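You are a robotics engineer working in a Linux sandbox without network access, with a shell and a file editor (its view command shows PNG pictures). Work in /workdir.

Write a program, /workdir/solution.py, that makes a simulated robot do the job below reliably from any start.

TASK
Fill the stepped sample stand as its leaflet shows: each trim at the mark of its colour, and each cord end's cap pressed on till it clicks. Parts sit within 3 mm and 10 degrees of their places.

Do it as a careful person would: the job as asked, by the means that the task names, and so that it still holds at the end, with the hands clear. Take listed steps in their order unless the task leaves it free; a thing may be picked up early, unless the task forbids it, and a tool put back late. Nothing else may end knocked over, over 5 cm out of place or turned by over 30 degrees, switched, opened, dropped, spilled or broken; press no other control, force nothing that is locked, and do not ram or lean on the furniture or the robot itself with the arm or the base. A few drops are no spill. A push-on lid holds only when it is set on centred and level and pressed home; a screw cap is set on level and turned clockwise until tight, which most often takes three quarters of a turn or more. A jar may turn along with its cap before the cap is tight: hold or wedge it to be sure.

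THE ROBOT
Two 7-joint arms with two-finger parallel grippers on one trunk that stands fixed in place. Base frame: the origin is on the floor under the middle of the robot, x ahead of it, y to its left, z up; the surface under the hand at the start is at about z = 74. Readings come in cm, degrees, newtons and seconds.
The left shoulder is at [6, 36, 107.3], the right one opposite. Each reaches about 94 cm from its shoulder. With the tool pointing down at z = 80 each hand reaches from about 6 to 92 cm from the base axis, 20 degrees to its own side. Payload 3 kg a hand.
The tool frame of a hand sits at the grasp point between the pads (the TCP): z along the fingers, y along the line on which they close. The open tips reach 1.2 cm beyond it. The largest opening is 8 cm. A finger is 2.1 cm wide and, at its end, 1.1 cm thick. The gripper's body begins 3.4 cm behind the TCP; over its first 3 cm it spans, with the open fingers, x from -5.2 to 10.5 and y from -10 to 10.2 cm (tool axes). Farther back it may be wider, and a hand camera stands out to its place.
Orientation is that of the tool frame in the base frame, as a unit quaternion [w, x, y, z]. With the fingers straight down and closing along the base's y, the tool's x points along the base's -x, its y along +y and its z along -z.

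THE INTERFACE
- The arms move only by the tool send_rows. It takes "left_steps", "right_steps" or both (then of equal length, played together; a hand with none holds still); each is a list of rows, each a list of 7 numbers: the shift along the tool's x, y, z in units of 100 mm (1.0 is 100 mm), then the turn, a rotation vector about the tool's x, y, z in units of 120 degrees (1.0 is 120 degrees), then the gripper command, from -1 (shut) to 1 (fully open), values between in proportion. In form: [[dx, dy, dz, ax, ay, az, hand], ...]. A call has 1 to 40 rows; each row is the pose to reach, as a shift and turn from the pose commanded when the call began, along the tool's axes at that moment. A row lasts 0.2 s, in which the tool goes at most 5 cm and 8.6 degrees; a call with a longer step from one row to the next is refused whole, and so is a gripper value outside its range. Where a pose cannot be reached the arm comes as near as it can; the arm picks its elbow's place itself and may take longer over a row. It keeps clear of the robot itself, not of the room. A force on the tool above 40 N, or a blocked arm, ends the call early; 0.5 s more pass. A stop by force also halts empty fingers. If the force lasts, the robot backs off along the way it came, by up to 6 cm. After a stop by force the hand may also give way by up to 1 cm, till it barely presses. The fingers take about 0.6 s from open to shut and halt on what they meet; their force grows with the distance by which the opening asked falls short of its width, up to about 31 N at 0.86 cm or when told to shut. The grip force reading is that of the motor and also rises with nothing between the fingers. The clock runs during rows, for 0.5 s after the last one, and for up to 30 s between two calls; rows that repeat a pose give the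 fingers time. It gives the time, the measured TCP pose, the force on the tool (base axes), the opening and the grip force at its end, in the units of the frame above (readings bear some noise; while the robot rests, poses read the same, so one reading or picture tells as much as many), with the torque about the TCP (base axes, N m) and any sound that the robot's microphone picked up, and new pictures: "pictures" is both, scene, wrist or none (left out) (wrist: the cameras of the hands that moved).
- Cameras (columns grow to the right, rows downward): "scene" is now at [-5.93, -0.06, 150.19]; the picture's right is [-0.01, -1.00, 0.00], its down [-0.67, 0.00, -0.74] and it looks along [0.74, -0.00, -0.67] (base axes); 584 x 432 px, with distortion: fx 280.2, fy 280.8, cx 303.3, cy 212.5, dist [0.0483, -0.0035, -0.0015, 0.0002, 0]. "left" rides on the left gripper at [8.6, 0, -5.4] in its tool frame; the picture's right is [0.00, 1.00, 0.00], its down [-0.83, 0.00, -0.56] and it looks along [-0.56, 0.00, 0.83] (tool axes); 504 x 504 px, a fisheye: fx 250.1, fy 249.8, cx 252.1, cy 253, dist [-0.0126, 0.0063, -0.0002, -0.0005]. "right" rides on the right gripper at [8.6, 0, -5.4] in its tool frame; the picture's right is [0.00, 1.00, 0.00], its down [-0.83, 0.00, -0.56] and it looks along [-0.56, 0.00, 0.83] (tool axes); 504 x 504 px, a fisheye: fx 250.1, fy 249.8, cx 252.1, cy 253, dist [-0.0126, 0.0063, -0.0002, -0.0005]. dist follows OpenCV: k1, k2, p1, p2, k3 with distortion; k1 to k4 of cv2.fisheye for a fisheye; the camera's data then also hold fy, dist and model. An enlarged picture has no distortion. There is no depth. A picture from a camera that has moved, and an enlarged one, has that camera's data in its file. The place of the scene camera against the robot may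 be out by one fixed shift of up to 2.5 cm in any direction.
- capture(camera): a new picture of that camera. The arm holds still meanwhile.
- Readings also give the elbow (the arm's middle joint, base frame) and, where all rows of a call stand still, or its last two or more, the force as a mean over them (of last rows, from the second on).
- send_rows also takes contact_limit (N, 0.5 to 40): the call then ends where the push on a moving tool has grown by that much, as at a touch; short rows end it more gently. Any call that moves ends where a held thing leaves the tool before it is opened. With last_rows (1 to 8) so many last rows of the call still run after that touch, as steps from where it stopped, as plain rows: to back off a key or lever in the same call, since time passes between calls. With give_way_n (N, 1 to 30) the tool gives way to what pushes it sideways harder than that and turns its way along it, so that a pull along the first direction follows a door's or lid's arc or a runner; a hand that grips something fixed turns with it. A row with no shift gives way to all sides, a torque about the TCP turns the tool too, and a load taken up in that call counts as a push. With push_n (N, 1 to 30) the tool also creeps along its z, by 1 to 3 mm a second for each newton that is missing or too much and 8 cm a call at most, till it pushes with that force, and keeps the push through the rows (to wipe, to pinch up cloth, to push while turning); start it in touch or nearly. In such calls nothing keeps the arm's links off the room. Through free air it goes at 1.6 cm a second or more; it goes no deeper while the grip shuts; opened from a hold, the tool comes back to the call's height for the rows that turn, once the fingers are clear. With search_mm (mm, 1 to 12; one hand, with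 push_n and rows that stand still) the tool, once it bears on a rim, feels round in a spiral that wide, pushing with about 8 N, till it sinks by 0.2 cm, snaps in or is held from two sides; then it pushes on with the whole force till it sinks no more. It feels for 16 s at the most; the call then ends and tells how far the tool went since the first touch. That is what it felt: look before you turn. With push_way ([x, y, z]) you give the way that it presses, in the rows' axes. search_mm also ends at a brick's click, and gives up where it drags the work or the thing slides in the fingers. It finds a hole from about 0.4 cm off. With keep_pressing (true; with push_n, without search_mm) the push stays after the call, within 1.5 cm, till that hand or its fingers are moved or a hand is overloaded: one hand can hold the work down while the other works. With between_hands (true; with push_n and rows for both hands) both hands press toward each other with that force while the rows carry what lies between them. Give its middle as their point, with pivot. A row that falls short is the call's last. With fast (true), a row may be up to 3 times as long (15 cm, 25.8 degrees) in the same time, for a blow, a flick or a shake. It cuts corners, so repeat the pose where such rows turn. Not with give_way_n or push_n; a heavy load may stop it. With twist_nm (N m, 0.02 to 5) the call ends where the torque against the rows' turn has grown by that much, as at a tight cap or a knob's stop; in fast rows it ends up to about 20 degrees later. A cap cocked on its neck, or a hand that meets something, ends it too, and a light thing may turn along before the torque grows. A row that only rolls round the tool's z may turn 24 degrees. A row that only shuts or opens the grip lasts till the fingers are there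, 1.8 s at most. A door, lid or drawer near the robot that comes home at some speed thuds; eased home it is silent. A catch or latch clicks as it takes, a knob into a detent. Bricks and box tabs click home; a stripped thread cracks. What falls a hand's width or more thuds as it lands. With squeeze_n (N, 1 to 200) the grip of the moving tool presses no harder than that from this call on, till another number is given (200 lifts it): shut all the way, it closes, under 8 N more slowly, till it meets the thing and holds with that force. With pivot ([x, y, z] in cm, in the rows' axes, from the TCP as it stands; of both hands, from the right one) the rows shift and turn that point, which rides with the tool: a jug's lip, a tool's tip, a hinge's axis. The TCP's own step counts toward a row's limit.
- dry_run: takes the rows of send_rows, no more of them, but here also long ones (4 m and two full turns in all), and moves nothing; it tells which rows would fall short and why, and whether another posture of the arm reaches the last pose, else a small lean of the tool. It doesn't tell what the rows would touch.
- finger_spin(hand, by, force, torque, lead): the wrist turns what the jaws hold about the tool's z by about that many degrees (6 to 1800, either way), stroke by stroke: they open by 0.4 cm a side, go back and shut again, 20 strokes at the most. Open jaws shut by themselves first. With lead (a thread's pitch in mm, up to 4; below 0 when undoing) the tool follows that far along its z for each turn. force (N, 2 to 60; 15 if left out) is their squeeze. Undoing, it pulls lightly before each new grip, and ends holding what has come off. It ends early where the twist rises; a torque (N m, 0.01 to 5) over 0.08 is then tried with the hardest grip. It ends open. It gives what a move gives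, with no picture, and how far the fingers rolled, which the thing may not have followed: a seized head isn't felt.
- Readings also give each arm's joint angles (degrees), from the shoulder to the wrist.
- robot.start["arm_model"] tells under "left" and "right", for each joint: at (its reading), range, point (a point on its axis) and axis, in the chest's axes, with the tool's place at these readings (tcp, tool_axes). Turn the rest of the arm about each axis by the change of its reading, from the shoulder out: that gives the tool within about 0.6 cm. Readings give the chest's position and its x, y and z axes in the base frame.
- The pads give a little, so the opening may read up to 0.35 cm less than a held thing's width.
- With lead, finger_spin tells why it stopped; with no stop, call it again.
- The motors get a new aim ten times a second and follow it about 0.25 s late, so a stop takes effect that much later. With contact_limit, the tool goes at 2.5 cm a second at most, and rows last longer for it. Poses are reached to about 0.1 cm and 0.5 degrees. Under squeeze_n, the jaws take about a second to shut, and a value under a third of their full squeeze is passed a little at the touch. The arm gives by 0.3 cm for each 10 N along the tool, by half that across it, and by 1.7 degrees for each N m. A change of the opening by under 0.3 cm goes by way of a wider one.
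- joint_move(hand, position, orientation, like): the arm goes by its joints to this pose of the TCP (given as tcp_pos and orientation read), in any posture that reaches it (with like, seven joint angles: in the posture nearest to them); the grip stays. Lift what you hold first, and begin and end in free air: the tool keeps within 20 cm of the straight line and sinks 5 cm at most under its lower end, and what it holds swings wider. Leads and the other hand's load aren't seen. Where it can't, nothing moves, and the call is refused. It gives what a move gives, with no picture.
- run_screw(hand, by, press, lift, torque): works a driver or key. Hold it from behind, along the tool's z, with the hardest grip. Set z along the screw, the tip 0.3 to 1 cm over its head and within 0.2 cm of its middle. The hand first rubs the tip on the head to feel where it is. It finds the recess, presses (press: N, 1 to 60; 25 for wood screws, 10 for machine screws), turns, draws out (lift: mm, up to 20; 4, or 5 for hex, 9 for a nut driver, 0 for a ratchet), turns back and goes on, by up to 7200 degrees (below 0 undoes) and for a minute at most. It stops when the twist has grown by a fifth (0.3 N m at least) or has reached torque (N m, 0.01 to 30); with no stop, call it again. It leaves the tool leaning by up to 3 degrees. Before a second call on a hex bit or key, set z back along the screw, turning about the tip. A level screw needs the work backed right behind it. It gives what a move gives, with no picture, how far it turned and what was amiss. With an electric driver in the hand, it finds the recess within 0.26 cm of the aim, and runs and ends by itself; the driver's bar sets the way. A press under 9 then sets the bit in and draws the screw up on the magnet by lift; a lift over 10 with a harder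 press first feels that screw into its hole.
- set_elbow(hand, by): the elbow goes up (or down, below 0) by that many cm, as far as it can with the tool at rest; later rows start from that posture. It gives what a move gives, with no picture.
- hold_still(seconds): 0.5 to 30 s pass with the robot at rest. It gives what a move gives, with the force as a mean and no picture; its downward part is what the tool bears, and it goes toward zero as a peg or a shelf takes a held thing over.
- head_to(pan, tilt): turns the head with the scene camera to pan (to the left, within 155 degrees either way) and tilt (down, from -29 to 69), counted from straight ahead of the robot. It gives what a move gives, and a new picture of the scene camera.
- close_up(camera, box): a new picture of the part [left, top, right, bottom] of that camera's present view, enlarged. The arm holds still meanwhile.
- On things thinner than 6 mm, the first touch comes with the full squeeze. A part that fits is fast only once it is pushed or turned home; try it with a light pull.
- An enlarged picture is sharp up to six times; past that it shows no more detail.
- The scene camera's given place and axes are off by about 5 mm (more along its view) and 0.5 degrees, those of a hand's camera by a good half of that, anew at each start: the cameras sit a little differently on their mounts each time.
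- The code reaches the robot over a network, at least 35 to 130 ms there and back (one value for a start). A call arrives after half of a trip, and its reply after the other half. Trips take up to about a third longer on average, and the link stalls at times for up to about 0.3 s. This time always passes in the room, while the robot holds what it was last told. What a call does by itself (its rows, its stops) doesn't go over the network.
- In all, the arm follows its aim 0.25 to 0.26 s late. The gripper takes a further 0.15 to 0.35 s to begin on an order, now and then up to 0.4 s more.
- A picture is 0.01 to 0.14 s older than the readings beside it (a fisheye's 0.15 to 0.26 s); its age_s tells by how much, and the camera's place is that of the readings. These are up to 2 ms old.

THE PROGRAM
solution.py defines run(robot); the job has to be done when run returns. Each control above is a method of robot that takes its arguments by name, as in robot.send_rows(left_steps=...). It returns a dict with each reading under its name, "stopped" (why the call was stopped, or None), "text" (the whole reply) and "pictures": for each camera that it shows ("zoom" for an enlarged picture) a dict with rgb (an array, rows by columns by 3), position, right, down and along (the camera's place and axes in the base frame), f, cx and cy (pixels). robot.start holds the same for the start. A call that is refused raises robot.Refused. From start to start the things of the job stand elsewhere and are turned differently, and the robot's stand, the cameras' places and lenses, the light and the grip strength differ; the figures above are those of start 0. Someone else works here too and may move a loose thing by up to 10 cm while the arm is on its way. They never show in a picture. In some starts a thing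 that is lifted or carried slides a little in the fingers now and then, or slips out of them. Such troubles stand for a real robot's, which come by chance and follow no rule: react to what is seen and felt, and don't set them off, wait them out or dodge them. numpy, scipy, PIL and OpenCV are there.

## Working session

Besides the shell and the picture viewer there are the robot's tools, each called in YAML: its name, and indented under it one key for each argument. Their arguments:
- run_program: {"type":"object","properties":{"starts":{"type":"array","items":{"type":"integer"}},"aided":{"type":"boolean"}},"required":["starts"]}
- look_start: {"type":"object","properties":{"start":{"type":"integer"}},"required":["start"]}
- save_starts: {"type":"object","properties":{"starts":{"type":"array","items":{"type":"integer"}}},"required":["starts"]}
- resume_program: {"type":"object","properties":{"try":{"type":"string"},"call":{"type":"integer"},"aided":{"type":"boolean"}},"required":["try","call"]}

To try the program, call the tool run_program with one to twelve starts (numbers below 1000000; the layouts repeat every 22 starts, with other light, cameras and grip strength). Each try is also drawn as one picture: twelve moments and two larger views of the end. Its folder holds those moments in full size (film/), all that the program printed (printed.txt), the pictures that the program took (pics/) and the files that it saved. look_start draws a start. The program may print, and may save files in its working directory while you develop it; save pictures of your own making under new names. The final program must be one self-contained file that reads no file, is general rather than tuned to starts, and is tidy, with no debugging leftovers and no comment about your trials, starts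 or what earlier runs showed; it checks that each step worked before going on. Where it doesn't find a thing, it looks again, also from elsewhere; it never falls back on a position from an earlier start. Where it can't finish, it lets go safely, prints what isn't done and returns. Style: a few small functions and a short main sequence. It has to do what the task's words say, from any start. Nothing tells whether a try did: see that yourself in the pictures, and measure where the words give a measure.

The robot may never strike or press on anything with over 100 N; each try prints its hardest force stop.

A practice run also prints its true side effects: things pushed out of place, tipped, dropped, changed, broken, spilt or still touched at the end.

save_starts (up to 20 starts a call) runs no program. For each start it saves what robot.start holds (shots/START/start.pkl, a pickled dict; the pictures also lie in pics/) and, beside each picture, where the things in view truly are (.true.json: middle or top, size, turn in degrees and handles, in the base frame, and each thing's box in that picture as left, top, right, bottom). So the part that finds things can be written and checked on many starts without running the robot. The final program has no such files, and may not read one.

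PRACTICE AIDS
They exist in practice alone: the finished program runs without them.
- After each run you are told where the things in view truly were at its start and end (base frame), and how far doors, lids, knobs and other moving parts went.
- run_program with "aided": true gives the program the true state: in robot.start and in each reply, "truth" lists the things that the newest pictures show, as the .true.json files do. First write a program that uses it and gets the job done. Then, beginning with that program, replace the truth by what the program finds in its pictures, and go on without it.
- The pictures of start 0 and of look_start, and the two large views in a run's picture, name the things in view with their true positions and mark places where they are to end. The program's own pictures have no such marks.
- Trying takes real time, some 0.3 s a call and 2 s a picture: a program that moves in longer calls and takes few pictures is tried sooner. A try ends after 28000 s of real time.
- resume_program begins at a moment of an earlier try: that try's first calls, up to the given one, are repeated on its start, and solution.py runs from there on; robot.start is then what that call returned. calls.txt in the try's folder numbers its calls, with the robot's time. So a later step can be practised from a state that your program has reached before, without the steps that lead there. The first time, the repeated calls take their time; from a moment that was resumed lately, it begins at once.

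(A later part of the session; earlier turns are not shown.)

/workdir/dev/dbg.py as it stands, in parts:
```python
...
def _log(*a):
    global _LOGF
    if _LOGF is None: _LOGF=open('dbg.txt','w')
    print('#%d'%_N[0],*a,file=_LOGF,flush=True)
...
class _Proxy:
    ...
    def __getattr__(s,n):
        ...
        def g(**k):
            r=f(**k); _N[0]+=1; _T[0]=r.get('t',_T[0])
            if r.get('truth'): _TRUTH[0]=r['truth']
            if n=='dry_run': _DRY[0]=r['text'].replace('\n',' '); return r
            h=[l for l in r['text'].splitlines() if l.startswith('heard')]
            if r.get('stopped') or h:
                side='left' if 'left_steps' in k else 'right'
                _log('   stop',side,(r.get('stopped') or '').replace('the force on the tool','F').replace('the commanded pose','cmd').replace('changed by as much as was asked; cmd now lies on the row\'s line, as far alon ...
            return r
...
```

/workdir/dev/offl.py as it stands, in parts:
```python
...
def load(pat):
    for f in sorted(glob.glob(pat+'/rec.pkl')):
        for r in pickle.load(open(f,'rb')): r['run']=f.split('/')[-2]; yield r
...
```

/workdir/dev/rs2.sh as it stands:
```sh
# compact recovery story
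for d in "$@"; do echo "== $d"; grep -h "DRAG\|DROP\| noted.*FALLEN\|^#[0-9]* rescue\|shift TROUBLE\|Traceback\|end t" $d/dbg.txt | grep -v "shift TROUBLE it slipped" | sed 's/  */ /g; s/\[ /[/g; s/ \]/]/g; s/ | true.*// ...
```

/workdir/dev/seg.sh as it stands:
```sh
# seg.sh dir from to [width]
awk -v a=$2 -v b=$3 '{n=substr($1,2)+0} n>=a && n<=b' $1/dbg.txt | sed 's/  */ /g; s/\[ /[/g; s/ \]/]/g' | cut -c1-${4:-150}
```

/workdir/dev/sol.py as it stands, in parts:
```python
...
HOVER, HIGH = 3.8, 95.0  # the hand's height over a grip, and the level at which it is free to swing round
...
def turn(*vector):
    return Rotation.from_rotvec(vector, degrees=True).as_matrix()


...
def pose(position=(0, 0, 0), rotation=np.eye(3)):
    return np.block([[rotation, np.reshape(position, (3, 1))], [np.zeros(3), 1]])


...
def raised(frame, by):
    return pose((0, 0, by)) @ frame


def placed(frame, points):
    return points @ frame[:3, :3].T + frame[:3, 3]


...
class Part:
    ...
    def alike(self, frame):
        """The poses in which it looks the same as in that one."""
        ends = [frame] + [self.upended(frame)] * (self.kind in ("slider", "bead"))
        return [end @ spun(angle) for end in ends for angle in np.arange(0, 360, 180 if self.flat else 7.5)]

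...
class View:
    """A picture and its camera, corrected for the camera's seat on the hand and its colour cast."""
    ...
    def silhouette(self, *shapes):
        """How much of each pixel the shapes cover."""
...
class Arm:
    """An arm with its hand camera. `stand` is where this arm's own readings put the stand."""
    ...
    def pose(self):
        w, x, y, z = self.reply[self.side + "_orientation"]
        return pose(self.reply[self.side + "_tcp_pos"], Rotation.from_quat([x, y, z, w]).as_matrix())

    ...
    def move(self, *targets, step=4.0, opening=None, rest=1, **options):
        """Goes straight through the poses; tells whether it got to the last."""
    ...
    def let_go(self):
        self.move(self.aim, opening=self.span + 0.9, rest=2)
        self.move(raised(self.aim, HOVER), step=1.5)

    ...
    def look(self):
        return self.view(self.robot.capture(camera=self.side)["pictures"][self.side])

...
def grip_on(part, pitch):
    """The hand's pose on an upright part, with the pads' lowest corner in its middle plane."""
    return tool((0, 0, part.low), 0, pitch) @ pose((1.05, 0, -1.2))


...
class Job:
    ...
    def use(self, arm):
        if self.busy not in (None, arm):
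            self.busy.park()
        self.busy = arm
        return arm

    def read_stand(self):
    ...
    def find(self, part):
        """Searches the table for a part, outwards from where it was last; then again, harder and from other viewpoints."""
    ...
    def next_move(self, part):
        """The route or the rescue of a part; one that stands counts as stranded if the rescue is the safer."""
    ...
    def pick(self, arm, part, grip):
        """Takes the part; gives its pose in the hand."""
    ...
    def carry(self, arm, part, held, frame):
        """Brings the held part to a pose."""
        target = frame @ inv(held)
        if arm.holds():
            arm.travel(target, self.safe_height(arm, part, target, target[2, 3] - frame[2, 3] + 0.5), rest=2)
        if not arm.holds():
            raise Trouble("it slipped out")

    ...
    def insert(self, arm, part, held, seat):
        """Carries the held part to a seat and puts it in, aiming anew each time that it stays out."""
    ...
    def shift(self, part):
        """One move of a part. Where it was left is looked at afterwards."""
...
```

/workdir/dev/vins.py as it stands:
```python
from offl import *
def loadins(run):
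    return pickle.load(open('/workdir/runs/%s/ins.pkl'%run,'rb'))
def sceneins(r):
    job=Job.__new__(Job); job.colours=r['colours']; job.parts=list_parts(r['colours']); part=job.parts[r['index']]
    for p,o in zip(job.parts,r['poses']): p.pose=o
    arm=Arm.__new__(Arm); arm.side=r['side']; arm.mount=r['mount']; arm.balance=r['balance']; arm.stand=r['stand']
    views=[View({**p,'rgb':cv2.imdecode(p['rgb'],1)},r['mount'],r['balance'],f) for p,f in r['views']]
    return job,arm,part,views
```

run_program:
  starts: [0,1,2]

```text
start 0: the program ran to its end; ended at 2457 s after 1500 calls; force stops 0; side effects: none; picture: runs/030_start0/film.png
truly, at the start (base frame, cm): d-ring middle [67.8, 25.7, 76.2], turned -69.0 degrees; d-ring middle [74.7, 36.5, 76.3], turned -69.0 degrees; d-ring middle [82.3, 31.3, 76.4], turned -69.0 degrees; d-ring middle [65.0, 32.8, 76.6], turned -69.0 degrees; strap slider middle [77.5, 29.4, 76.3], turned -69.0 degrees; strap slider middle [69.9, 34.6, 76.3], turned -69.0 degrees; strap slider middle [79.6, 38.4, 76.3], turned -69.0 degrees; cord end bell middle [80.9, -34.7, 76.2], turned -106.0 degrees; cord end bell middle [83.7, -24.7, 76.2], turned -106.0 degrees; cord end bell middle [82.3, -29.7, 76.2], turned -106.0 degrees; cord bead middle [67.4, -11.2, 75.1], turned -85.0 degrees; cord bead middle [67.9, -3.3, 75.1], turned -69.0 degrees; cord bead middle [64.3, 1.5, 75.1], turned -128.0 degrees; cord end cap middle [76.2, -27.9, 75.8], turned -106.0 degrees; cord end cap middle [74.7, -32.9, 75.8], turned -106.0 degrees; cord end cap middle [77.6, -22.9, 75.8], turned -106.0 degrees
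truly, at the end (base frame, cm): d-ring middle [88.7, 13.0, 80.1], turned -91.0 degrees; d-ring middle [88.6, 6.6, 80.2], turned -91.0 degrees; d-ring middle [88.4, -0.4, 80.3], turned -91.0 degrees; d-ring middle [88.3, -8.0, 80.5], turned -91.0 degrees; strap slider middle [76.8, 1.9, 75.8], turned -95.0 degrees; strap slider middle [83.0, 2.8, 78.6], turned -91.0 degrees; strap slider middle [82.8, -6.2, 78.6], turned -91.0 degrees; cord end bell middle [77.3, 14.5, 76.9], turned -99.0 degrees; cord end bell middle [77.2, 9.7, 76.9], turned -77.0 degrees; cord end bell middle [77.2, 4.8, 76.9], turned -100.0 degrees; cord bead middle [77.0, -0.4, 77.1], turned -69.0 degrees; cord bead middle [77.0, -5.1, 76.7], turned -48.0 degrees; cord bead middle [76.9, -10.0, 76.7], turned -131.0 degrees; cord end cap middle [77.3, 14.5, 78.6], turned -84.0 degrees; cord end cap middle [77.2, 9.7, 78.6], turned -108.0 degrees; cord end cap middle [77.2, 4.8, 78.6], turned -107.0 degrees
red D-ring: it slipped out
blue D-ring: it slipped out
orange slider: it slipped out
orange slider: the fingers did not get round it
orange slider: the fingers did not get round it
orange slider: the fingers did not get round it
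orange slider: the fingers did not get round it
red bell: it slipped out
orange slider: the fingers did not get round it
orange slider: it is not to be seen
Not in place: orange slider

start 1: the program ran to its end; ended at 3938 s after 1935 calls; force stops 0; side effects: none; picture: runs/030_start1/film.png
truly, at the start (base frame, cm): d-ring middle [67.9, 31.9, 76.2], turned -103.0 degrees; d-ring middle [79.8, 36.9, 76.3], turned -103.0 degrees; d-ring middle [83.1, 28.3, 76.4], turned -103.0 degrees; d-ring middle [69.7, 39.3, 76.6], turned -103.0 degrees; strap slider middle [78.1, 29.5, 76.3], turned -103.0 degrees; strap slider middle [74.8, 38.1, 76.3], turned -103.0 degrees; strap slider middle [84.9, 35.7, 76.3], turned -103.0 degrees; cord end bell middle [77.6, -31.5, 76.2], turned -83.0 degrees; cord end bell middle [76.3, -21.2, 76.2], turned -83.0 degrees; cord end bell middle [76.9, -26.4, 76.2], turned -83.0 degrees; cord bead middle [62.3, 5.5, 75.1], turned -104.0 degrees; cord bead middle [65.0, 12.2, 75.1], turned -71.0 degrees; cord bead middle [66.9, -4.5, 75.1], turned -93.0 degrees; cord end cap middle [70.6, -27.2, 75.8], turned -83.0 degrees; cord end cap middle [71.2, -32.3, 75.8], turned -83.0 degrees; cord end cap middle [69.9, -22.0, 75.8], turned -83.0 degrees
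truly, at the end (base frame, cm): d-ring middle [88.4, 12.4, 80.1], turned -91.0 degrees; d-ring middle [88.4, 6.0, 80.2], turned -91.0 degrees; d-ring middle [88.3, -1.0, 80.3], turned -90.0 degrees; d-ring middle [88.3, -8.6, 80.5], turned -91.0 degrees; strap slider middle [82.9, 10.4, 78.6], turned -91.0 degrees; strap slider middle [66.1, 1.4, 74.2], turned 90.0 degrees; strap slider middle [82.8, -7.0, 78.6], turned -91.0 degrees; cord end bell middle [77.0, 8.9, 76.9], turned -61.0 degrees; cord end bell middle [77.0, 4.0, 76.9], turned -38.0 degrees; cord bead middle [76.9, -1.2, 76.7], turned -89.0 degrees; cord bead middle [76.9, -5.9, 76.7], turned -57.0 degrees; cord bead middle [76.8, -10.8, 76.7], turned -79.0 degrees; cord end cap middle [77.0, 13.6, 78.6], turned -31.0 degrees; cord end cap middle [77.0, 8.9, 78.6], turned -92.0 degrees; cord end cap middle [77.0, 4.0, 78.6], turned -85.0 degrees; trim board middle [76.4, 33.7, 74.8], turned -103.0 degrees
black D-ring: it slipped out
black D-ring: it is not to be seen
green D-ring: the fingers did not get round it
green D-ring: it slipped out
yellow slider: it slipped out
yellow slider: it is no longer where it was
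red cap: it slipped out
purple slider: it did not stay in its place
black D-ring: it is not to be seen
purple slider: it is no longer where it was
purple slider: it is no longer where it was
Not in place: black D-ring, purple slider

start 2: the program ran to its end; ended at 1018 s after 679 calls; force stops 0; side effects: none; picture: runs/030_start2/film.png
truly, at the start (base frame, cm): d-ring middle [60.3, 24.5, 76.2], turned -87.0 degrees; d-ring middle [70.3, 32.6, 76.3], turned -87.0 degrees; d-ring middle [75.8, 25.3, 76.4], turned -87.0 degrees; d-ring middle [59.9, 32.1, 76.6], turned -87.0 degrees; strap slider middle [70.6, 25.0, 76.3], turned -87.0 degrees; strap slider middle [65.1, 32.4, 76.3], turned -87.0 degrees; strap slider middle [75.5, 32.9, 76.3], turned -87.0 degrees; cord end bell middle [71.2, -30.5, 76.2], turned -108.0 degrees; cord end bell middle [74.4, -20.6, 76.2], turned -108.0 degrees; cord end bell middle [72.8, -25.6, 76.2], turned -108.0 degrees; cord bead middle [62.2, -4.5, 75.1], turned -110.0 degrees; cord bead middle [65.4, 14.0, 75.1], turned -68.0 degrees; cord bead middle [65.0, 7.1, 75.1], turned -126.0 degrees; cord end cap middle [66.7, -23.6, 75.8], turned -108.0 degrees; cord end cap middle [65.1, -28.6, 75.8], turned -108.0 degrees; cord end cap middle [68.3, -18.7, 75.8], turned -108.0 degrees
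truly, at the end (base frame, cm): d-ring middle [88.7, 12.8, 80.1], turned -91.0 degrees; d-ring middle [88.7, 6.3, 80.2], turned -90.0 degrees; d-ring middle [88.6, -0.6, 80.3], turned -91.0 degrees; d-ring middle [88.5, -8.2, 80.5], turned -91.0 degrees; strap slider middle [83.2, 10.8, 78.6], turned -91.0 degrees; strap slider middle [83.1, 2.4, 78.6], turned -91.0 degrees; strap slider middle [83.1, -6.7, 78.6], turned -90.0 degrees; cord end bell middle [77.3, 14.0, 76.9], turned -101.0 degrees; cord end bell middle [77.2, 9.2, 76.9], turned -71.0 degrees; cord end bell middle [77.2, 4.4, 76.9], turned -112.0 degrees; cord bead middle [77.2, -0.7, 76.7], turned -95.0 degrees; cord bead middle [77.2, -5.5, 76.7], turned -46.0 degrees; cord bead middle [77.1, -10.4, 76.7], turned -32.0 degrees; cord end cap middle [77.3, 14.0, 78.6], turned -109.0 degrees; cord end cap middle [77.2, 9.2, 78.6], turned -109.0 degrees; cord end cap middle [77.2, 4.4, 78.6], turned -110.0 degrees
black D-ring: it slipped out
red D-ring: it slipped out
purple slider: it slipped out
purple bead: stopped in row 9 (right hand): the held thing left the tool; the commanded pose is now the measured one
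```

```bash
cd /workdir; W=110 sh dev/rs2.sh runs/030_start0 runs/030_start1 runs/030_start2
```

```text
== runs/030_start0
#139 DROP red D-ring 0.73 [85.1 14.88 85.5]
#201 DROP blue D-ring 0.78 [83.15 8.85 85.59]
#269 rescue red D-ring 0.36 left span 3.2 pitch 94 to [-7. 12. -1.35] up 0.0 180
#271 DRAG red D-ring left from [86.43 26.38 74.27] way [-2.17 -1.25 0.]
#294 rescue red D-ring 0.64 left span 2.8 pitch 90 to [-7. 12. -1.35] up 0.0 180
#335 rescue red D-ring 0.62 left span 3.5 pitch 59 to [-0.5 8. 0.] up 1.0 0
#435 DROP orange slider 0.71 [81.79 16.23 85.45]
#491 rescue orange slider 0.87 left span 3.5 pitch 110 to [-7. 6. -1.35] up 0.0 180
#491 DRAG orange slider left from [79.51 20.22 74.24] way [-2.5 0. 0.]
#514 rescue orange slider 0.85 left span 3.5 pitch 110 to [-7. 6. -1.35] up 0.0 180
#555 rescue orange slider 0.79 left span 3.5 pitch 59 to [5.25 -0. 1.6] up 1.0 0
#597 rescue orange slider -0.23 left span 3.5 pitch 59 to [5.25 -0. 1.6] up 1.0 0
#597 DRAG orange slider left from [77.91 1.81 76.22] way [-2.41 -0.65 0.]
#620 rescue orange slider -0.23 left span 3.5 pitch 59 to [5.25 -0. 1.6] up 1.0 0
#620 DRAG orange slider left from [77.03 1.47 75.85] way [-2.5 0. 0.]
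#643 rescue orange slider -0.23 left span 3.5 pitch 59 to [5.25 -0. 1.6] up 1.0 0
#655 !! the fingers did not get round it
#684 rescue orange slider -0.23 left span 3.5 pitch 90 to [-7. 6. -1.35] up 0.0 180
#694 !! the fingers did not get round it
#720 rescue orange slider -0.53 left span 3.5 pitch 59 to [5.25 -0. 1.6] up 1.0 0
#734 !! the fingers did not get round it
#763 rescue orange slider -0.53 left span 3.5 pitch 90 to [-7. 6. -1.35] up 0.0 180
#775 !! the fingers did not get round it
#805 DROP red bell 1.00 [74.23 13.82 84.05]
#1100 rescue orange slider -0.53 left span 4.5 pitch 90 to [-7. 0. -1.35] up 0.0 180
#1115 !! the fingers did not get round it
#1500 end t 2457.2 real 3286
== runs/030_start1
#65 DROP black D-ring 1.00 [88.93 12.69 83.14]
#440 !! the fingers did not get round it
#550 DROP green D-ring 1.00 [82.63 -7.04 81.64]
#586 rescue green D-ring 0.30 right span 5.0 pitch 70 to [-10. -12. -1.35] up 0.0 180
#588 DRAG green D-ring right from [84.08 -7.05 78.6] way [-2.5 0. 0.]
#611 rescue green D-ring 0.49 right span 5.0 pitch 110 to [-10. -12. -1.35] up 0.0 180
#649 rescue green D-ring 0.29 right span 5.0 pitch 59 to [10.8 0. 3.2] up 1.0 0
#775 DROP yellow slider 0.83 [82.92 0.09 86.05]
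#805 rescue yellow slider -0.23 left span 5.0 pitch 59 to [5.25 -0. 1.6] up 1.0 -0
#805 DRAG yellow slider left from [84.53 3.19 78.44] way [0. 2.5 0.]
#828 rescue yellow slider -0.23 left span 5.0 pitch 59 to [5.25 -0. 1.6] up 1.0 -0
#828 DRAG yellow slider left from [84.57 3.5 78.46] way [0. 8. 0.]
#851 rescue yellow slider -0.23 left span 5.0 pitch 90 to [-7. 2. -1.35] up 0.0 180
#851 DRAG yellow slider left from [84.68 3.96 78.67] way [-0.65 -2.41 0.]
#874 rescue yellow slider -0.11 right span 5.8 pitch 73 to [-10. -12. -1.35] up 0.0 180
#883 !! it is no longer where it was
#906 rescue yellow slider -0.14 left span 5.6 pitch 90 to [-10. -12. -1.35] up 0.0 180
#946 rescue yellow slider 0.98 right span 5.0 pitch 59 to [5.25 0. 1.6] up 1.0 -0
#1116 DROP red cap 0.85 [73.68 7.39 83.43]
#1162 rescue red cap 0.14 left span 2.2 pitch 134 to [-13. -2. -0.16] up -0.3 180
#1164 DRAG red cap left from [67.01 3.42 74.76] way [-7.73 -2.07 0.]
#1749 rescue purple slider 0.21 right span 4.2 pitch 90 to [-7. 0. -1.35] up 0.0 180
#1749 DRAG purple slider left from [81.52 1.81 77.85] way [-1.77 1.77 0.]
#1772 rescue purple slider 0.40 right span 4.2 pitch 59 to [-0.5 2. 0.] up 1.0 0
#1785 !! it is no longer where it was
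#1808 rescue purple slider 0.04 right span 4.2 pitch 59 to [-0.5 2. 0.] up 1.0 0
#1821 !! it is no longer where it was
#1844 rescue purple slider -0.24 right span 4.2 pitch 59 to [-0.5 2. 0.] up 1.0 0
#1844 DRAG purple slider left from [80.8 2.49 77.4] way [0. 2.5 0.]
#1867 rescue purple slider 0.11 right span 4.2 pitch 110 to [-7. 0. -1.35] up 0.0 180
#1935 end t 3938.0 real 5387
== runs/030_start2
#114 DROP black D-ring 0.87 [85.17 14.27 83.09]
#175 DROP red D-ring 0.70 [83.36 14.1 85.21]
#284 DROP purple slider 1.00 [83.46 2.35 81.9]
#559 !! stopped in row 9 (right hand): the held thing left the tool; the commanded pose is now the measured on
#679 end t 1017.8 real 1404
```

```bash
cd /workdir; sh dev/seg.sh runs/030_start0 555 645 150 | grep -v "guard\|anyway 2\|survey\|no go\|UNWIND\|noted .*bead\|noted .*bell\|noted .*cap"; echo; sh dev/seg.sh runs/030_start2 110 135 130 | grep -v "guard\|anyway 2\|survey\|no go\|UNWIND" | head -12
```

```text
#555 anyway 3 orange slider 0.91 [66.4 7.85 74.28] tilt 89 az 0 hd 0 sunk 0.0
#555 noted orange slider 0.91 [66.4 7.85 74.28] tilt 89 az 0 hd 0 sunk 0.0 FALLEN
#555 rescue orange slider 0.79 left span 3.5 pitch 59 cam +1 from [67.85 7.86 74.3] -180 to [5.25 -0. 1.6] up 1.0 0 t 951.6
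#562 look orange slider sc 0.92 d [-0. -0.01 0.05] [0.4 0. 0.] at [67.79 7.87 74.3] gap 4.66
#566 grip 3.35 [65.76 7.79 75.65] F [1.4 0.4 -0.9] [41 48 -23 107 -65 -2 96]
#573 stand [-0.03 0.03 -0.03] -0.03 10
#574 held orange slider sc 0.82 d [0.05 0.05 0.] [-0.5 -3.1 0.] at [80.18 1.84 79.3] gap 3.35
#577 stop left row 14 (left hand): F limit [] [78.87 1.77 79.41] F [0.9 0.6 1.5] gap 3.35
#577 touch True [78.87 1.77 79.41]
#577 SETDOWN orange slider [80.22 1.7 78.76] tilt 3 az -14 hd -0
#597 anyway 3 orange slider 0.90 [77.91 1.81 76.22] tilt 88 az -2 hd -2 sunk 0.0
#597 noted orange slider 0.90 [77.91 1.81 76.22] tilt 88 az -2 hd -2 sunk 0.0 FALLEN
#597 rescue orange slider -0.23 left span 3.5 pitch 59 cam +1 from [79.36 1.76 76.27] 178 to [5.25 -0. 1.6] up 1.0 0 t 1017.2
#597 DRAG orange slider left from [77.91 1.81 76.22] way [-2.41 -0.65 0.] t 1017.2
#599 grip 0.0 [78.05 1.85 82.59] F [-0.7 0.5 -0.1] [25 53 0 81 -35 20 -124]
#600 stop left row 33 (left hand): F limit [] [78.13 1.92 78.24] F [0.5 -0.3 -0.5] gap 0.0
#600 touch True [78.13 1.92 78.24]
#601 pushed 4 [0.07 0.09 -0.62] F [-0.3 2.5 3.6]
#620 anyway 3 orange slider 0.88 [77.03 1.47 75.85] tilt 88 az -4 hd -4 sunk 0.0
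#620 noted orange slider 0.88 [77.03 1.47 75.85] tilt 88 az -4 hd -4 sunk 0.0 FALLEN
#620 rescue orange slider -0.23 left span 3.5 pitch 59 cam +1 from [78.47 1.37 75.9] 176 to [5.25 -0. 1.6] up 1.0 0 t 1083.8
#620 DRAG orange slider left from [77.03 1.47 75.85] way [-2.5 0. 0.] t 1083.8
#622 grip 0.0 [76.83 1.79 81.32] F [0.2 0. -1.] [48 68 -39 87 -30 -31 -119]
#623 stop left row 24 (left hand): the arm was blocked (forearm on something outside); cmd is now the measured one [] [76.76 1.39 79.61] F [0.6 0.7 0.
#623 touch True [76.76 1.39 79.61]
#624 pushed 4 [0.03 0.02 -2.01] F [-0.1 0.3 -0.7]
#643 anyway 3 orange slider 0.88 [77.01 1.46 75.88] tilt 88 az -4 hd -4 sunk 0.0
#643 noted orange slider 0.88 [77.01 1.46 75.88] tilt 88 az -4 hd -4 sunk 0.0 FALLEN
#643 rescue orange slider -0.23 left span 3.5 pitch 59 cam +1 from [78.46 1.36 75.93] 176 to [5.25 -0. 1.6] up 1.0 0 t 1145.6

#110 grip 2.89 [60.66 24.49 77.3] F [0.4 0.1 0.4] [-21 37 27 123 -112 17 -70]
#114 grip 0.0 [85.17 14.27 83.09] F [-0.2 0.8 0.1] [-8 64 35 70 -64 34 -128]
#114 DROP black D-ring 0.87 [85.17 14.27 83.09]
#116 shift TROUBLE it slipped out
#122 noted blue D-ring 0.74 [75.82 25.37 76.37] tilt 0 az 0 hd 4 sunk 0.6 
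#122 unnoted orange slider 0.57 [70.7 24.87 74.84]
#122 noted orange bead 0.75 [65.26 14.02 75.04] tilt 0 az 0 hd -0 sunk 0.0 
#122 noted purple bead 0.93 [64.99 7.11 75.04] tilt 0 az 0 hd -0 sunk 0.0 
#134 anyway 3 black D-ring 0.84 [82.62 15.06 78.41] tilt 0 az 0 hd -1 sunk 0.0
#134 noted black D-ring 0.84 [82.62 15.06 78.41] tilt 0 az 0 hd -1 sunk 0.0 
```

```bash
cd /workdir; cat > dev/exp8.py <<'E'

import os
_st=int(os.path.basename(os.getcwd()).split('start')[-1]) if 'start' in os.getcwd() else 0
_rng=np.random.default_rng(_st); _MAXTR=6; _CUR=[None]
def _peek(tag,arm):
    if _CUR[0] is None: return
    arm.look(); L=[t for t in _TRUTH[0] if 'slider' in t['name']]
    t=min(L,key=lambda t:norm(np.array(t['centre'])-arm.pose[:3,3])) if L else None
    _log('PEEK',tag,t and (t['centre'],t['tilt'],t['yaw']),arm.pose[:3,3],'F',np.array(arm.reply[arm.side+'_ft_force']),arm.gap)
_td=Arm.touch_down
def _t(s,*a):
    _peek('over',s); r=_td(s,*a); _peek('down',s); return r
Arm.touch_down=_t
def _lg(s):
    s.move(s.aim,opening=s.span+0.9,rest=2); _peek('open',s); s.move(raised(s.aim,HOVER),step=1.5); _peek('up',s)
Arm.let_go=_lg
def _main(robot):
    job=Job(robot); job.read_stand()
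    for p in job.parts:
        if p.pose is None: job.find(p)
    p=job.parts[4+_st%3]
    for cycle in range(4):
        if p.pose is None: job.find(p)
        if not p.stranded:
            arm=job.use(job.arms[0]); grip=grip_on(p,36); p.pose=max(p.alike(p.pose),key=lambda F:F[2,2]+F[0,0])
            held=job.pick(arm,p,grip)
            job.carry(arm,p,held,pose((69,-1+cycle*.5,74.6),turn(0,25,0)))
            arm.let_go(); p.whereabouts=arm.aim[:2,3]; p.pose=None; p.upset=True; job.find(p)
        for _ in range(2):
            if p.stranded:
                _CUR[0]=p if job.next_move(p)[4][2,2]>0.9 else None; job.shift(p); _CUR[0]=None; job.find(p)
_run=_main
E
cat dev/sol.py dev/dbg.py dev/exp8.py > solution.py; python3 -c "import solution"
```

```text
(no output)
```

run_program:
  starts: [0,1,3,5]
  aided: true

```text
start 0: the program ran to its end; ended at 588 s after 327 calls; force stops 0; side effects: none; picture: runs/031_start0/film.png
truly, at the start (base frame, cm): d-ring middle [67.8, 25.7, 76.2], turned -69.0 degrees; d-ring middle [74.7, 36.5, 76.3], turned -69.0 degrees; d-ring middle [82.3, 31.3, 76.4], turned -69.0 degrees; d-ring middle [65.0, 32.8, 76.6], turned -69.0 degrees; strap slider middle [77.5, 29.4, 76.3], turned -69.0 degrees; strap slider middle [69.9, 34.6, 76.3], turned -69.0 degrees; strap slider middle [79.6, 38.4, 76.3], turned -69.0 degrees; cord end bell middle [80.9, -34.7, 76.2], turned -106.0 degrees; cord end bell middle [83.7, -24.7, 76.2], turned -106.0 degrees; cord end bell middle [82.3, -29.7, 76.2], turned -106.0 degrees; cord bead middle [67.4, -11.2, 75.1], turned -85.0 degrees; cord bead middle [67.9, -3.3, 75.1], turned -69.0 degrees; cord bead middle [64.3, 1.5, 75.1], turned -128.0 degrees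; cord end cap middle [76.2, -27.9, 75.8], turned -106.0 degrees; cord end cap middle [74.7, -32.9, 75.8], turned -106.0 degrees; cord end cap middle [77.6, -22.9, 75.8], turned -106.0 degrees
truly, at the end (base frame, cm): d-ring middle [67.8, 25.7, 76.2], turned -69.0 degrees; d-ring middle [74.7, 36.5, 76.3], turned -69.0 degrees; d-ring middle [82.3, 31.3, 76.4], turned -69.0 degrees; d-ring middle [65.0, 32.8, 76.6], turned -69.0 degrees; strap slider middle [65.7, 8.3, 74.2], turned -90.0 degrees; strap slider middle [69.9, 34.6, 76.3], turned -69.0 degrees; strap slider middle [79.6, 38.4, 76.3], turned -69.0 degrees; cord end bell middle [83.7, -24.7, 76.2], turned -106.0 degrees; cord bead middle [67.4, -11.2, 75.1], turned -85.0 degrees; cord bead middle [66.4, -4.5, 75.1], turned -79.0 degrees; cord bead middle [64.3, 1.5, 75.1], turned -128.0 degrees; cord end cap middle [77.6, -22.9, 75.8], turned -106.0 degrees; sample stand middle [82.5, 2.0, 76.7], turned -90.0 degrees; trim board middle [73.7, 32.0, 74.8], turned -69.0 degrees; cord end board middle [79.2, -28.8, 74.7], turned -106.0 degrees; leaflet middle [105.2, 0.1, 87.3], turned -90.0 degrees
EXC ion.py", line 1142, in g
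    try: r=f(s,*a,**k)
           ~^^^^^^^^^^
  File "solution.py", line 1040, in shift
    held = self.pick(self.use(arm), part, grip)
  File "solution.py", line 911, in pick
    raise Trouble("it is no longer where it was")
<run_path>.Trouble: it is no longer where it was

start 1: the program ran to its end; ended at 540 s after 368 calls; force stops 0; side effects: none; picture: runs/031_start1/film.png
truly, at the start (base frame, cm): d-ring middle [67.9, 31.9, 76.2], turned -103.0 degrees; d-ring middle [79.8, 36.9, 76.3], turned -103.0 degrees; d-ring middle [83.1, 28.3, 76.4], turned -103.0 degrees; d-ring middle [69.7, 39.3, 76.6], turned -103.0 degrees; strap slider middle [78.1, 29.5, 76.3], turned -103.0 degrees; strap slider middle [74.8, 38.1, 76.3], turned -103.0 degrees; strap slider middle [84.9, 35.7, 76.3], turned -103.0 degrees; cord end bell middle [77.6, -31.5, 76.2], turned -83.0 degrees; cord end bell middle [76.3, -21.2, 76.2], turned -83.0 degrees; cord end bell middle [76.9, -26.4, 76.2], turned -83.0 degrees; cord bead middle [62.3, 5.5, 75.1], turned -104.0 degrees; cord bead middle [65.0, 12.2, 75.1], turned -71.0 degrees; cord bead middle [66.9, -4.5, 75.1], turned -93.0 degrees; cord end cap middle [70.6, -27.2, 75.8], turned -83.0 degrees; cord end cap middle [71.2, -32.3, 75.8], turned -83.0 degrees; cord end cap middle [69.9, -22.0, 75.8], turned -83.0 degrees
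truly, at the end (base frame, cm): d-ring middle [67.9, 31.9, 76.2], turned -103.0 degrees; d-ring middle [79.8, 36.9, 76.3], turned -103.0 degrees; d-ring middle [83.1, 28.3, 76.4], turned -103.0 degrees; d-ring middle [69.7, 39.3, 76.6], turned -103.0 degrees; strap slider middle [78.1, 29.5, 76.3], turned -103.0 degrees; strap slider middle [80.2, 1.6, 78.6], turned -89.0 degrees; strap slider middle [84.9, 35.7, 76.3], turned -103.0 degrees; cord end bell middle [77.6, -31.5, 76.2], turned -83.0 degrees; cord end bell middle [76.3, -21.2, 76.2], turned -83.0 degrees; cord end bell middle [76.9, -26.4, 76.2], turned -83.0 degrees; cord bead middle [62.3, 5.5, 75.1], turned -104.0 degrees; cord bead middle [65.0, 12.2, 75.1], turned -71.0 degrees; cord bead middle [66.9, -4.5, 75.1], turned -93.0 degrees; cord end cap middle [70.6, -27.2, 75.8], turned -83.0 degrees; cord end cap middle [71.2, -32.3, 75.8], turned -83.0 degrees; cord end cap middle [69.9, -22.0, 75.8], turned -83.0 degrees

start 3: the program ran to its end; ended at 153 s after 92 calls; force stops 0; side effects: none; picture: runs/031_start3/film.png
truly, at the start (base frame, cm): d-ring middle [69.3, 34.7, 76.2], turned -120.0 degrees; d-ring middle [82.1, 36.0, 76.3], turned -120.0 degrees; d-ring middle [82.7, 26.9, 76.4], turned -120.0 degrees; d-ring middle [73.1, 41.3, 76.6], turned -120.0 degrees; strap slider middle [78.2, 29.5, 76.3], turned -120.0 degrees; strap slider middle [77.6, 38.7, 76.3], turned -120.0 degrees; strap slider middle [86.6, 33.4, 76.3], turned -120.0 degrees; cord end bell middle [82.2, -36.1, 76.2], turned -113.0 degrees; cord end bell middle [86.3, -26.5, 76.2], turned -113.0 degrees; cord end bell middle [84.3, -31.3, 76.2], turned -113.0 degrees; cord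 bead middle [65.4, -5.3, 75.1], turned -78.0 degrees; cord bead middle [67.3, 15.7, 75.1], turned -115.0 degrees; cord bead middle [66.1, -0.7, 75.1], turned -65.0 degrees; cord end cap middle [78.4, -28.8, 75.8], turned -113.0 degrees; cord end cap middle [76.3, -33.6, 75.8], turned -113.0 degrees; cord end cap middle [80.4, -24.0, 75.8], turned -113.0 degrees
truly, at the end (base frame, cm): d-ring middle [69.3, 34.7, 76.2], turned -120.0 degrees; d-ring middle [82.1, 36.0, 76.3], turned -120.0 degrees; d-ring middle [82.8, 26.9, 76.4], turned -120.0 degrees; d-ring middle [73.1, 41.3, 76.6], turned -120.0 degrees; strap slider middle [70.3, -0.9, 74.2], turned -90.0 degrees; strap slider middle [77.6, 38.7, 76.3], turned -120.0 degrees; strap slider middle [86.6, 33.4, 76.3], turned -120.0 degrees; cord end bell middle [82.2, -36.1, 76.2], turned -113.0 degrees; cord end bell middle [86.3, -26.5, 76.2], turned -113.0 degrees; cord end bell middle [84.3, -31.3, 76.2], turned -113.0 degrees; cord bead middle [65.4, -5.3, 75.1], turned -78.0 degrees; cord bead middle [67.3, 15.7, 75.1], turned -115.0 degrees; cord bead middle [66.1, -0.7, 75.1], turned -65.0 degrees; cord end cap middle [78.4, -28.8, 75.8], turned -113.0 degrees; cord end cap middle [76.3, -33.6, 75.8], turned -113.0 degrees; cord end cap middle [80.4, -24.0, 75.8], turned -113.0 degrees
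EXC ion.py", line 1142, in g
    try: r=f(s,*a,**k)
           ~^^^^^^^^^^
  File "solution.py", line 1040, in shift
    held = self.pick(self.use(arm), part, grip)
  File "solution.py", line 911, in pick
    raise Trouble("it is no longer where it was")
<run_path>.Trouble: it is no longer where it was

start 5: the program ran to its end; ended at 886 s after 520 calls; force stops 0; side effects: none; picture: runs/031_start5/film.png
truly, at the start (base frame, cm): d-ring middle [69.6, 28.2, 76.2], turned -107.0 degrees; d-ring middle [81.7, 32.5, 76.3], turned -107.0 degrees; d-ring middle [84.5, 23.8, 76.4], turned -107.0 degrees; d-ring middle [71.7, 35.5, 76.6], turned -107.0 degrees; strap slider middle [79.6, 25.3, 76.3], turned -107.0 degrees; strap slider middle [76.7, 34.0, 76.3], turned -107.0 degrees; strap slider middle [86.7, 31.1, 76.3], turned -107.0 degrees; cord end bell middle [71.6, -27.8, 76.2], turned -77.0 degrees; cord end bell middle [69.3, -17.7, 76.2], turned -77.0 degrees; cord end bell middle [70.4, -22.7, 76.2], turned -77.0 degrees; cord bead middle [70.6, -6.4, 75.1], turned -76.0 degrees; cord bead middle [70.3, 15.0, 75.1], turned -64.0 degrees; cord bead middle [69.5, 3.4, 75.1], turned -53.0 degrees; cord end cap middle [64.2, -24.2, 75.8], turned -77.0 degrees; cord end cap middle [65.4, -29.2, 75.8], turned -77.0 degrees; cord end cap middle [63.0, -19.1, 75.8], turned -77.0 degrees
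truly, at the end (base frame, cm): d-ring middle [69.6, 28.2, 76.2], turned -107.0 degrees; d-ring middle [81.7, 32.6, 76.3], turned -107.0 degrees; d-ring middle [84.5, 23.8, 76.4], turned -107.0 degrees; d-ring middle [71.7, 35.5, 76.6], turned -107.0 degrees; strap slider middle [79.6, 25.3, 76.3], turned -107.0 degrees; strap slider middle [76.7, 34.0, 76.3], turned -107.0 degrees; strap slider middle [80.1, 1.9, 78.6], turned 90.0 degrees; cord end bell middle [71.6, -27.8, 76.2], turned -77.0 degrees; cord end bell middle [69.3, -17.7, 76.2], turned -77.0 degrees; cord end bell middle [70.4, -22.7, 76.2], turned -77.0 degrees; cord bead middle [70.6, -6.4, 75.1], turned -77.0 degrees; cord bead middle [70.3, 15.0, 75.1], turned -64.0 degrees; cord bead middle [70.3, 5.7, 75.1], turned -42.0 degrees; cord end cap middle [64.2, -24.2, 75.8], turned -77.0 degrees; cord end cap middle [65.4, -29.2, 75.8], turned -77.0 degrees; cord end cap middle [63.0, -19.1, 75.8], turned -77.0 degrees
```

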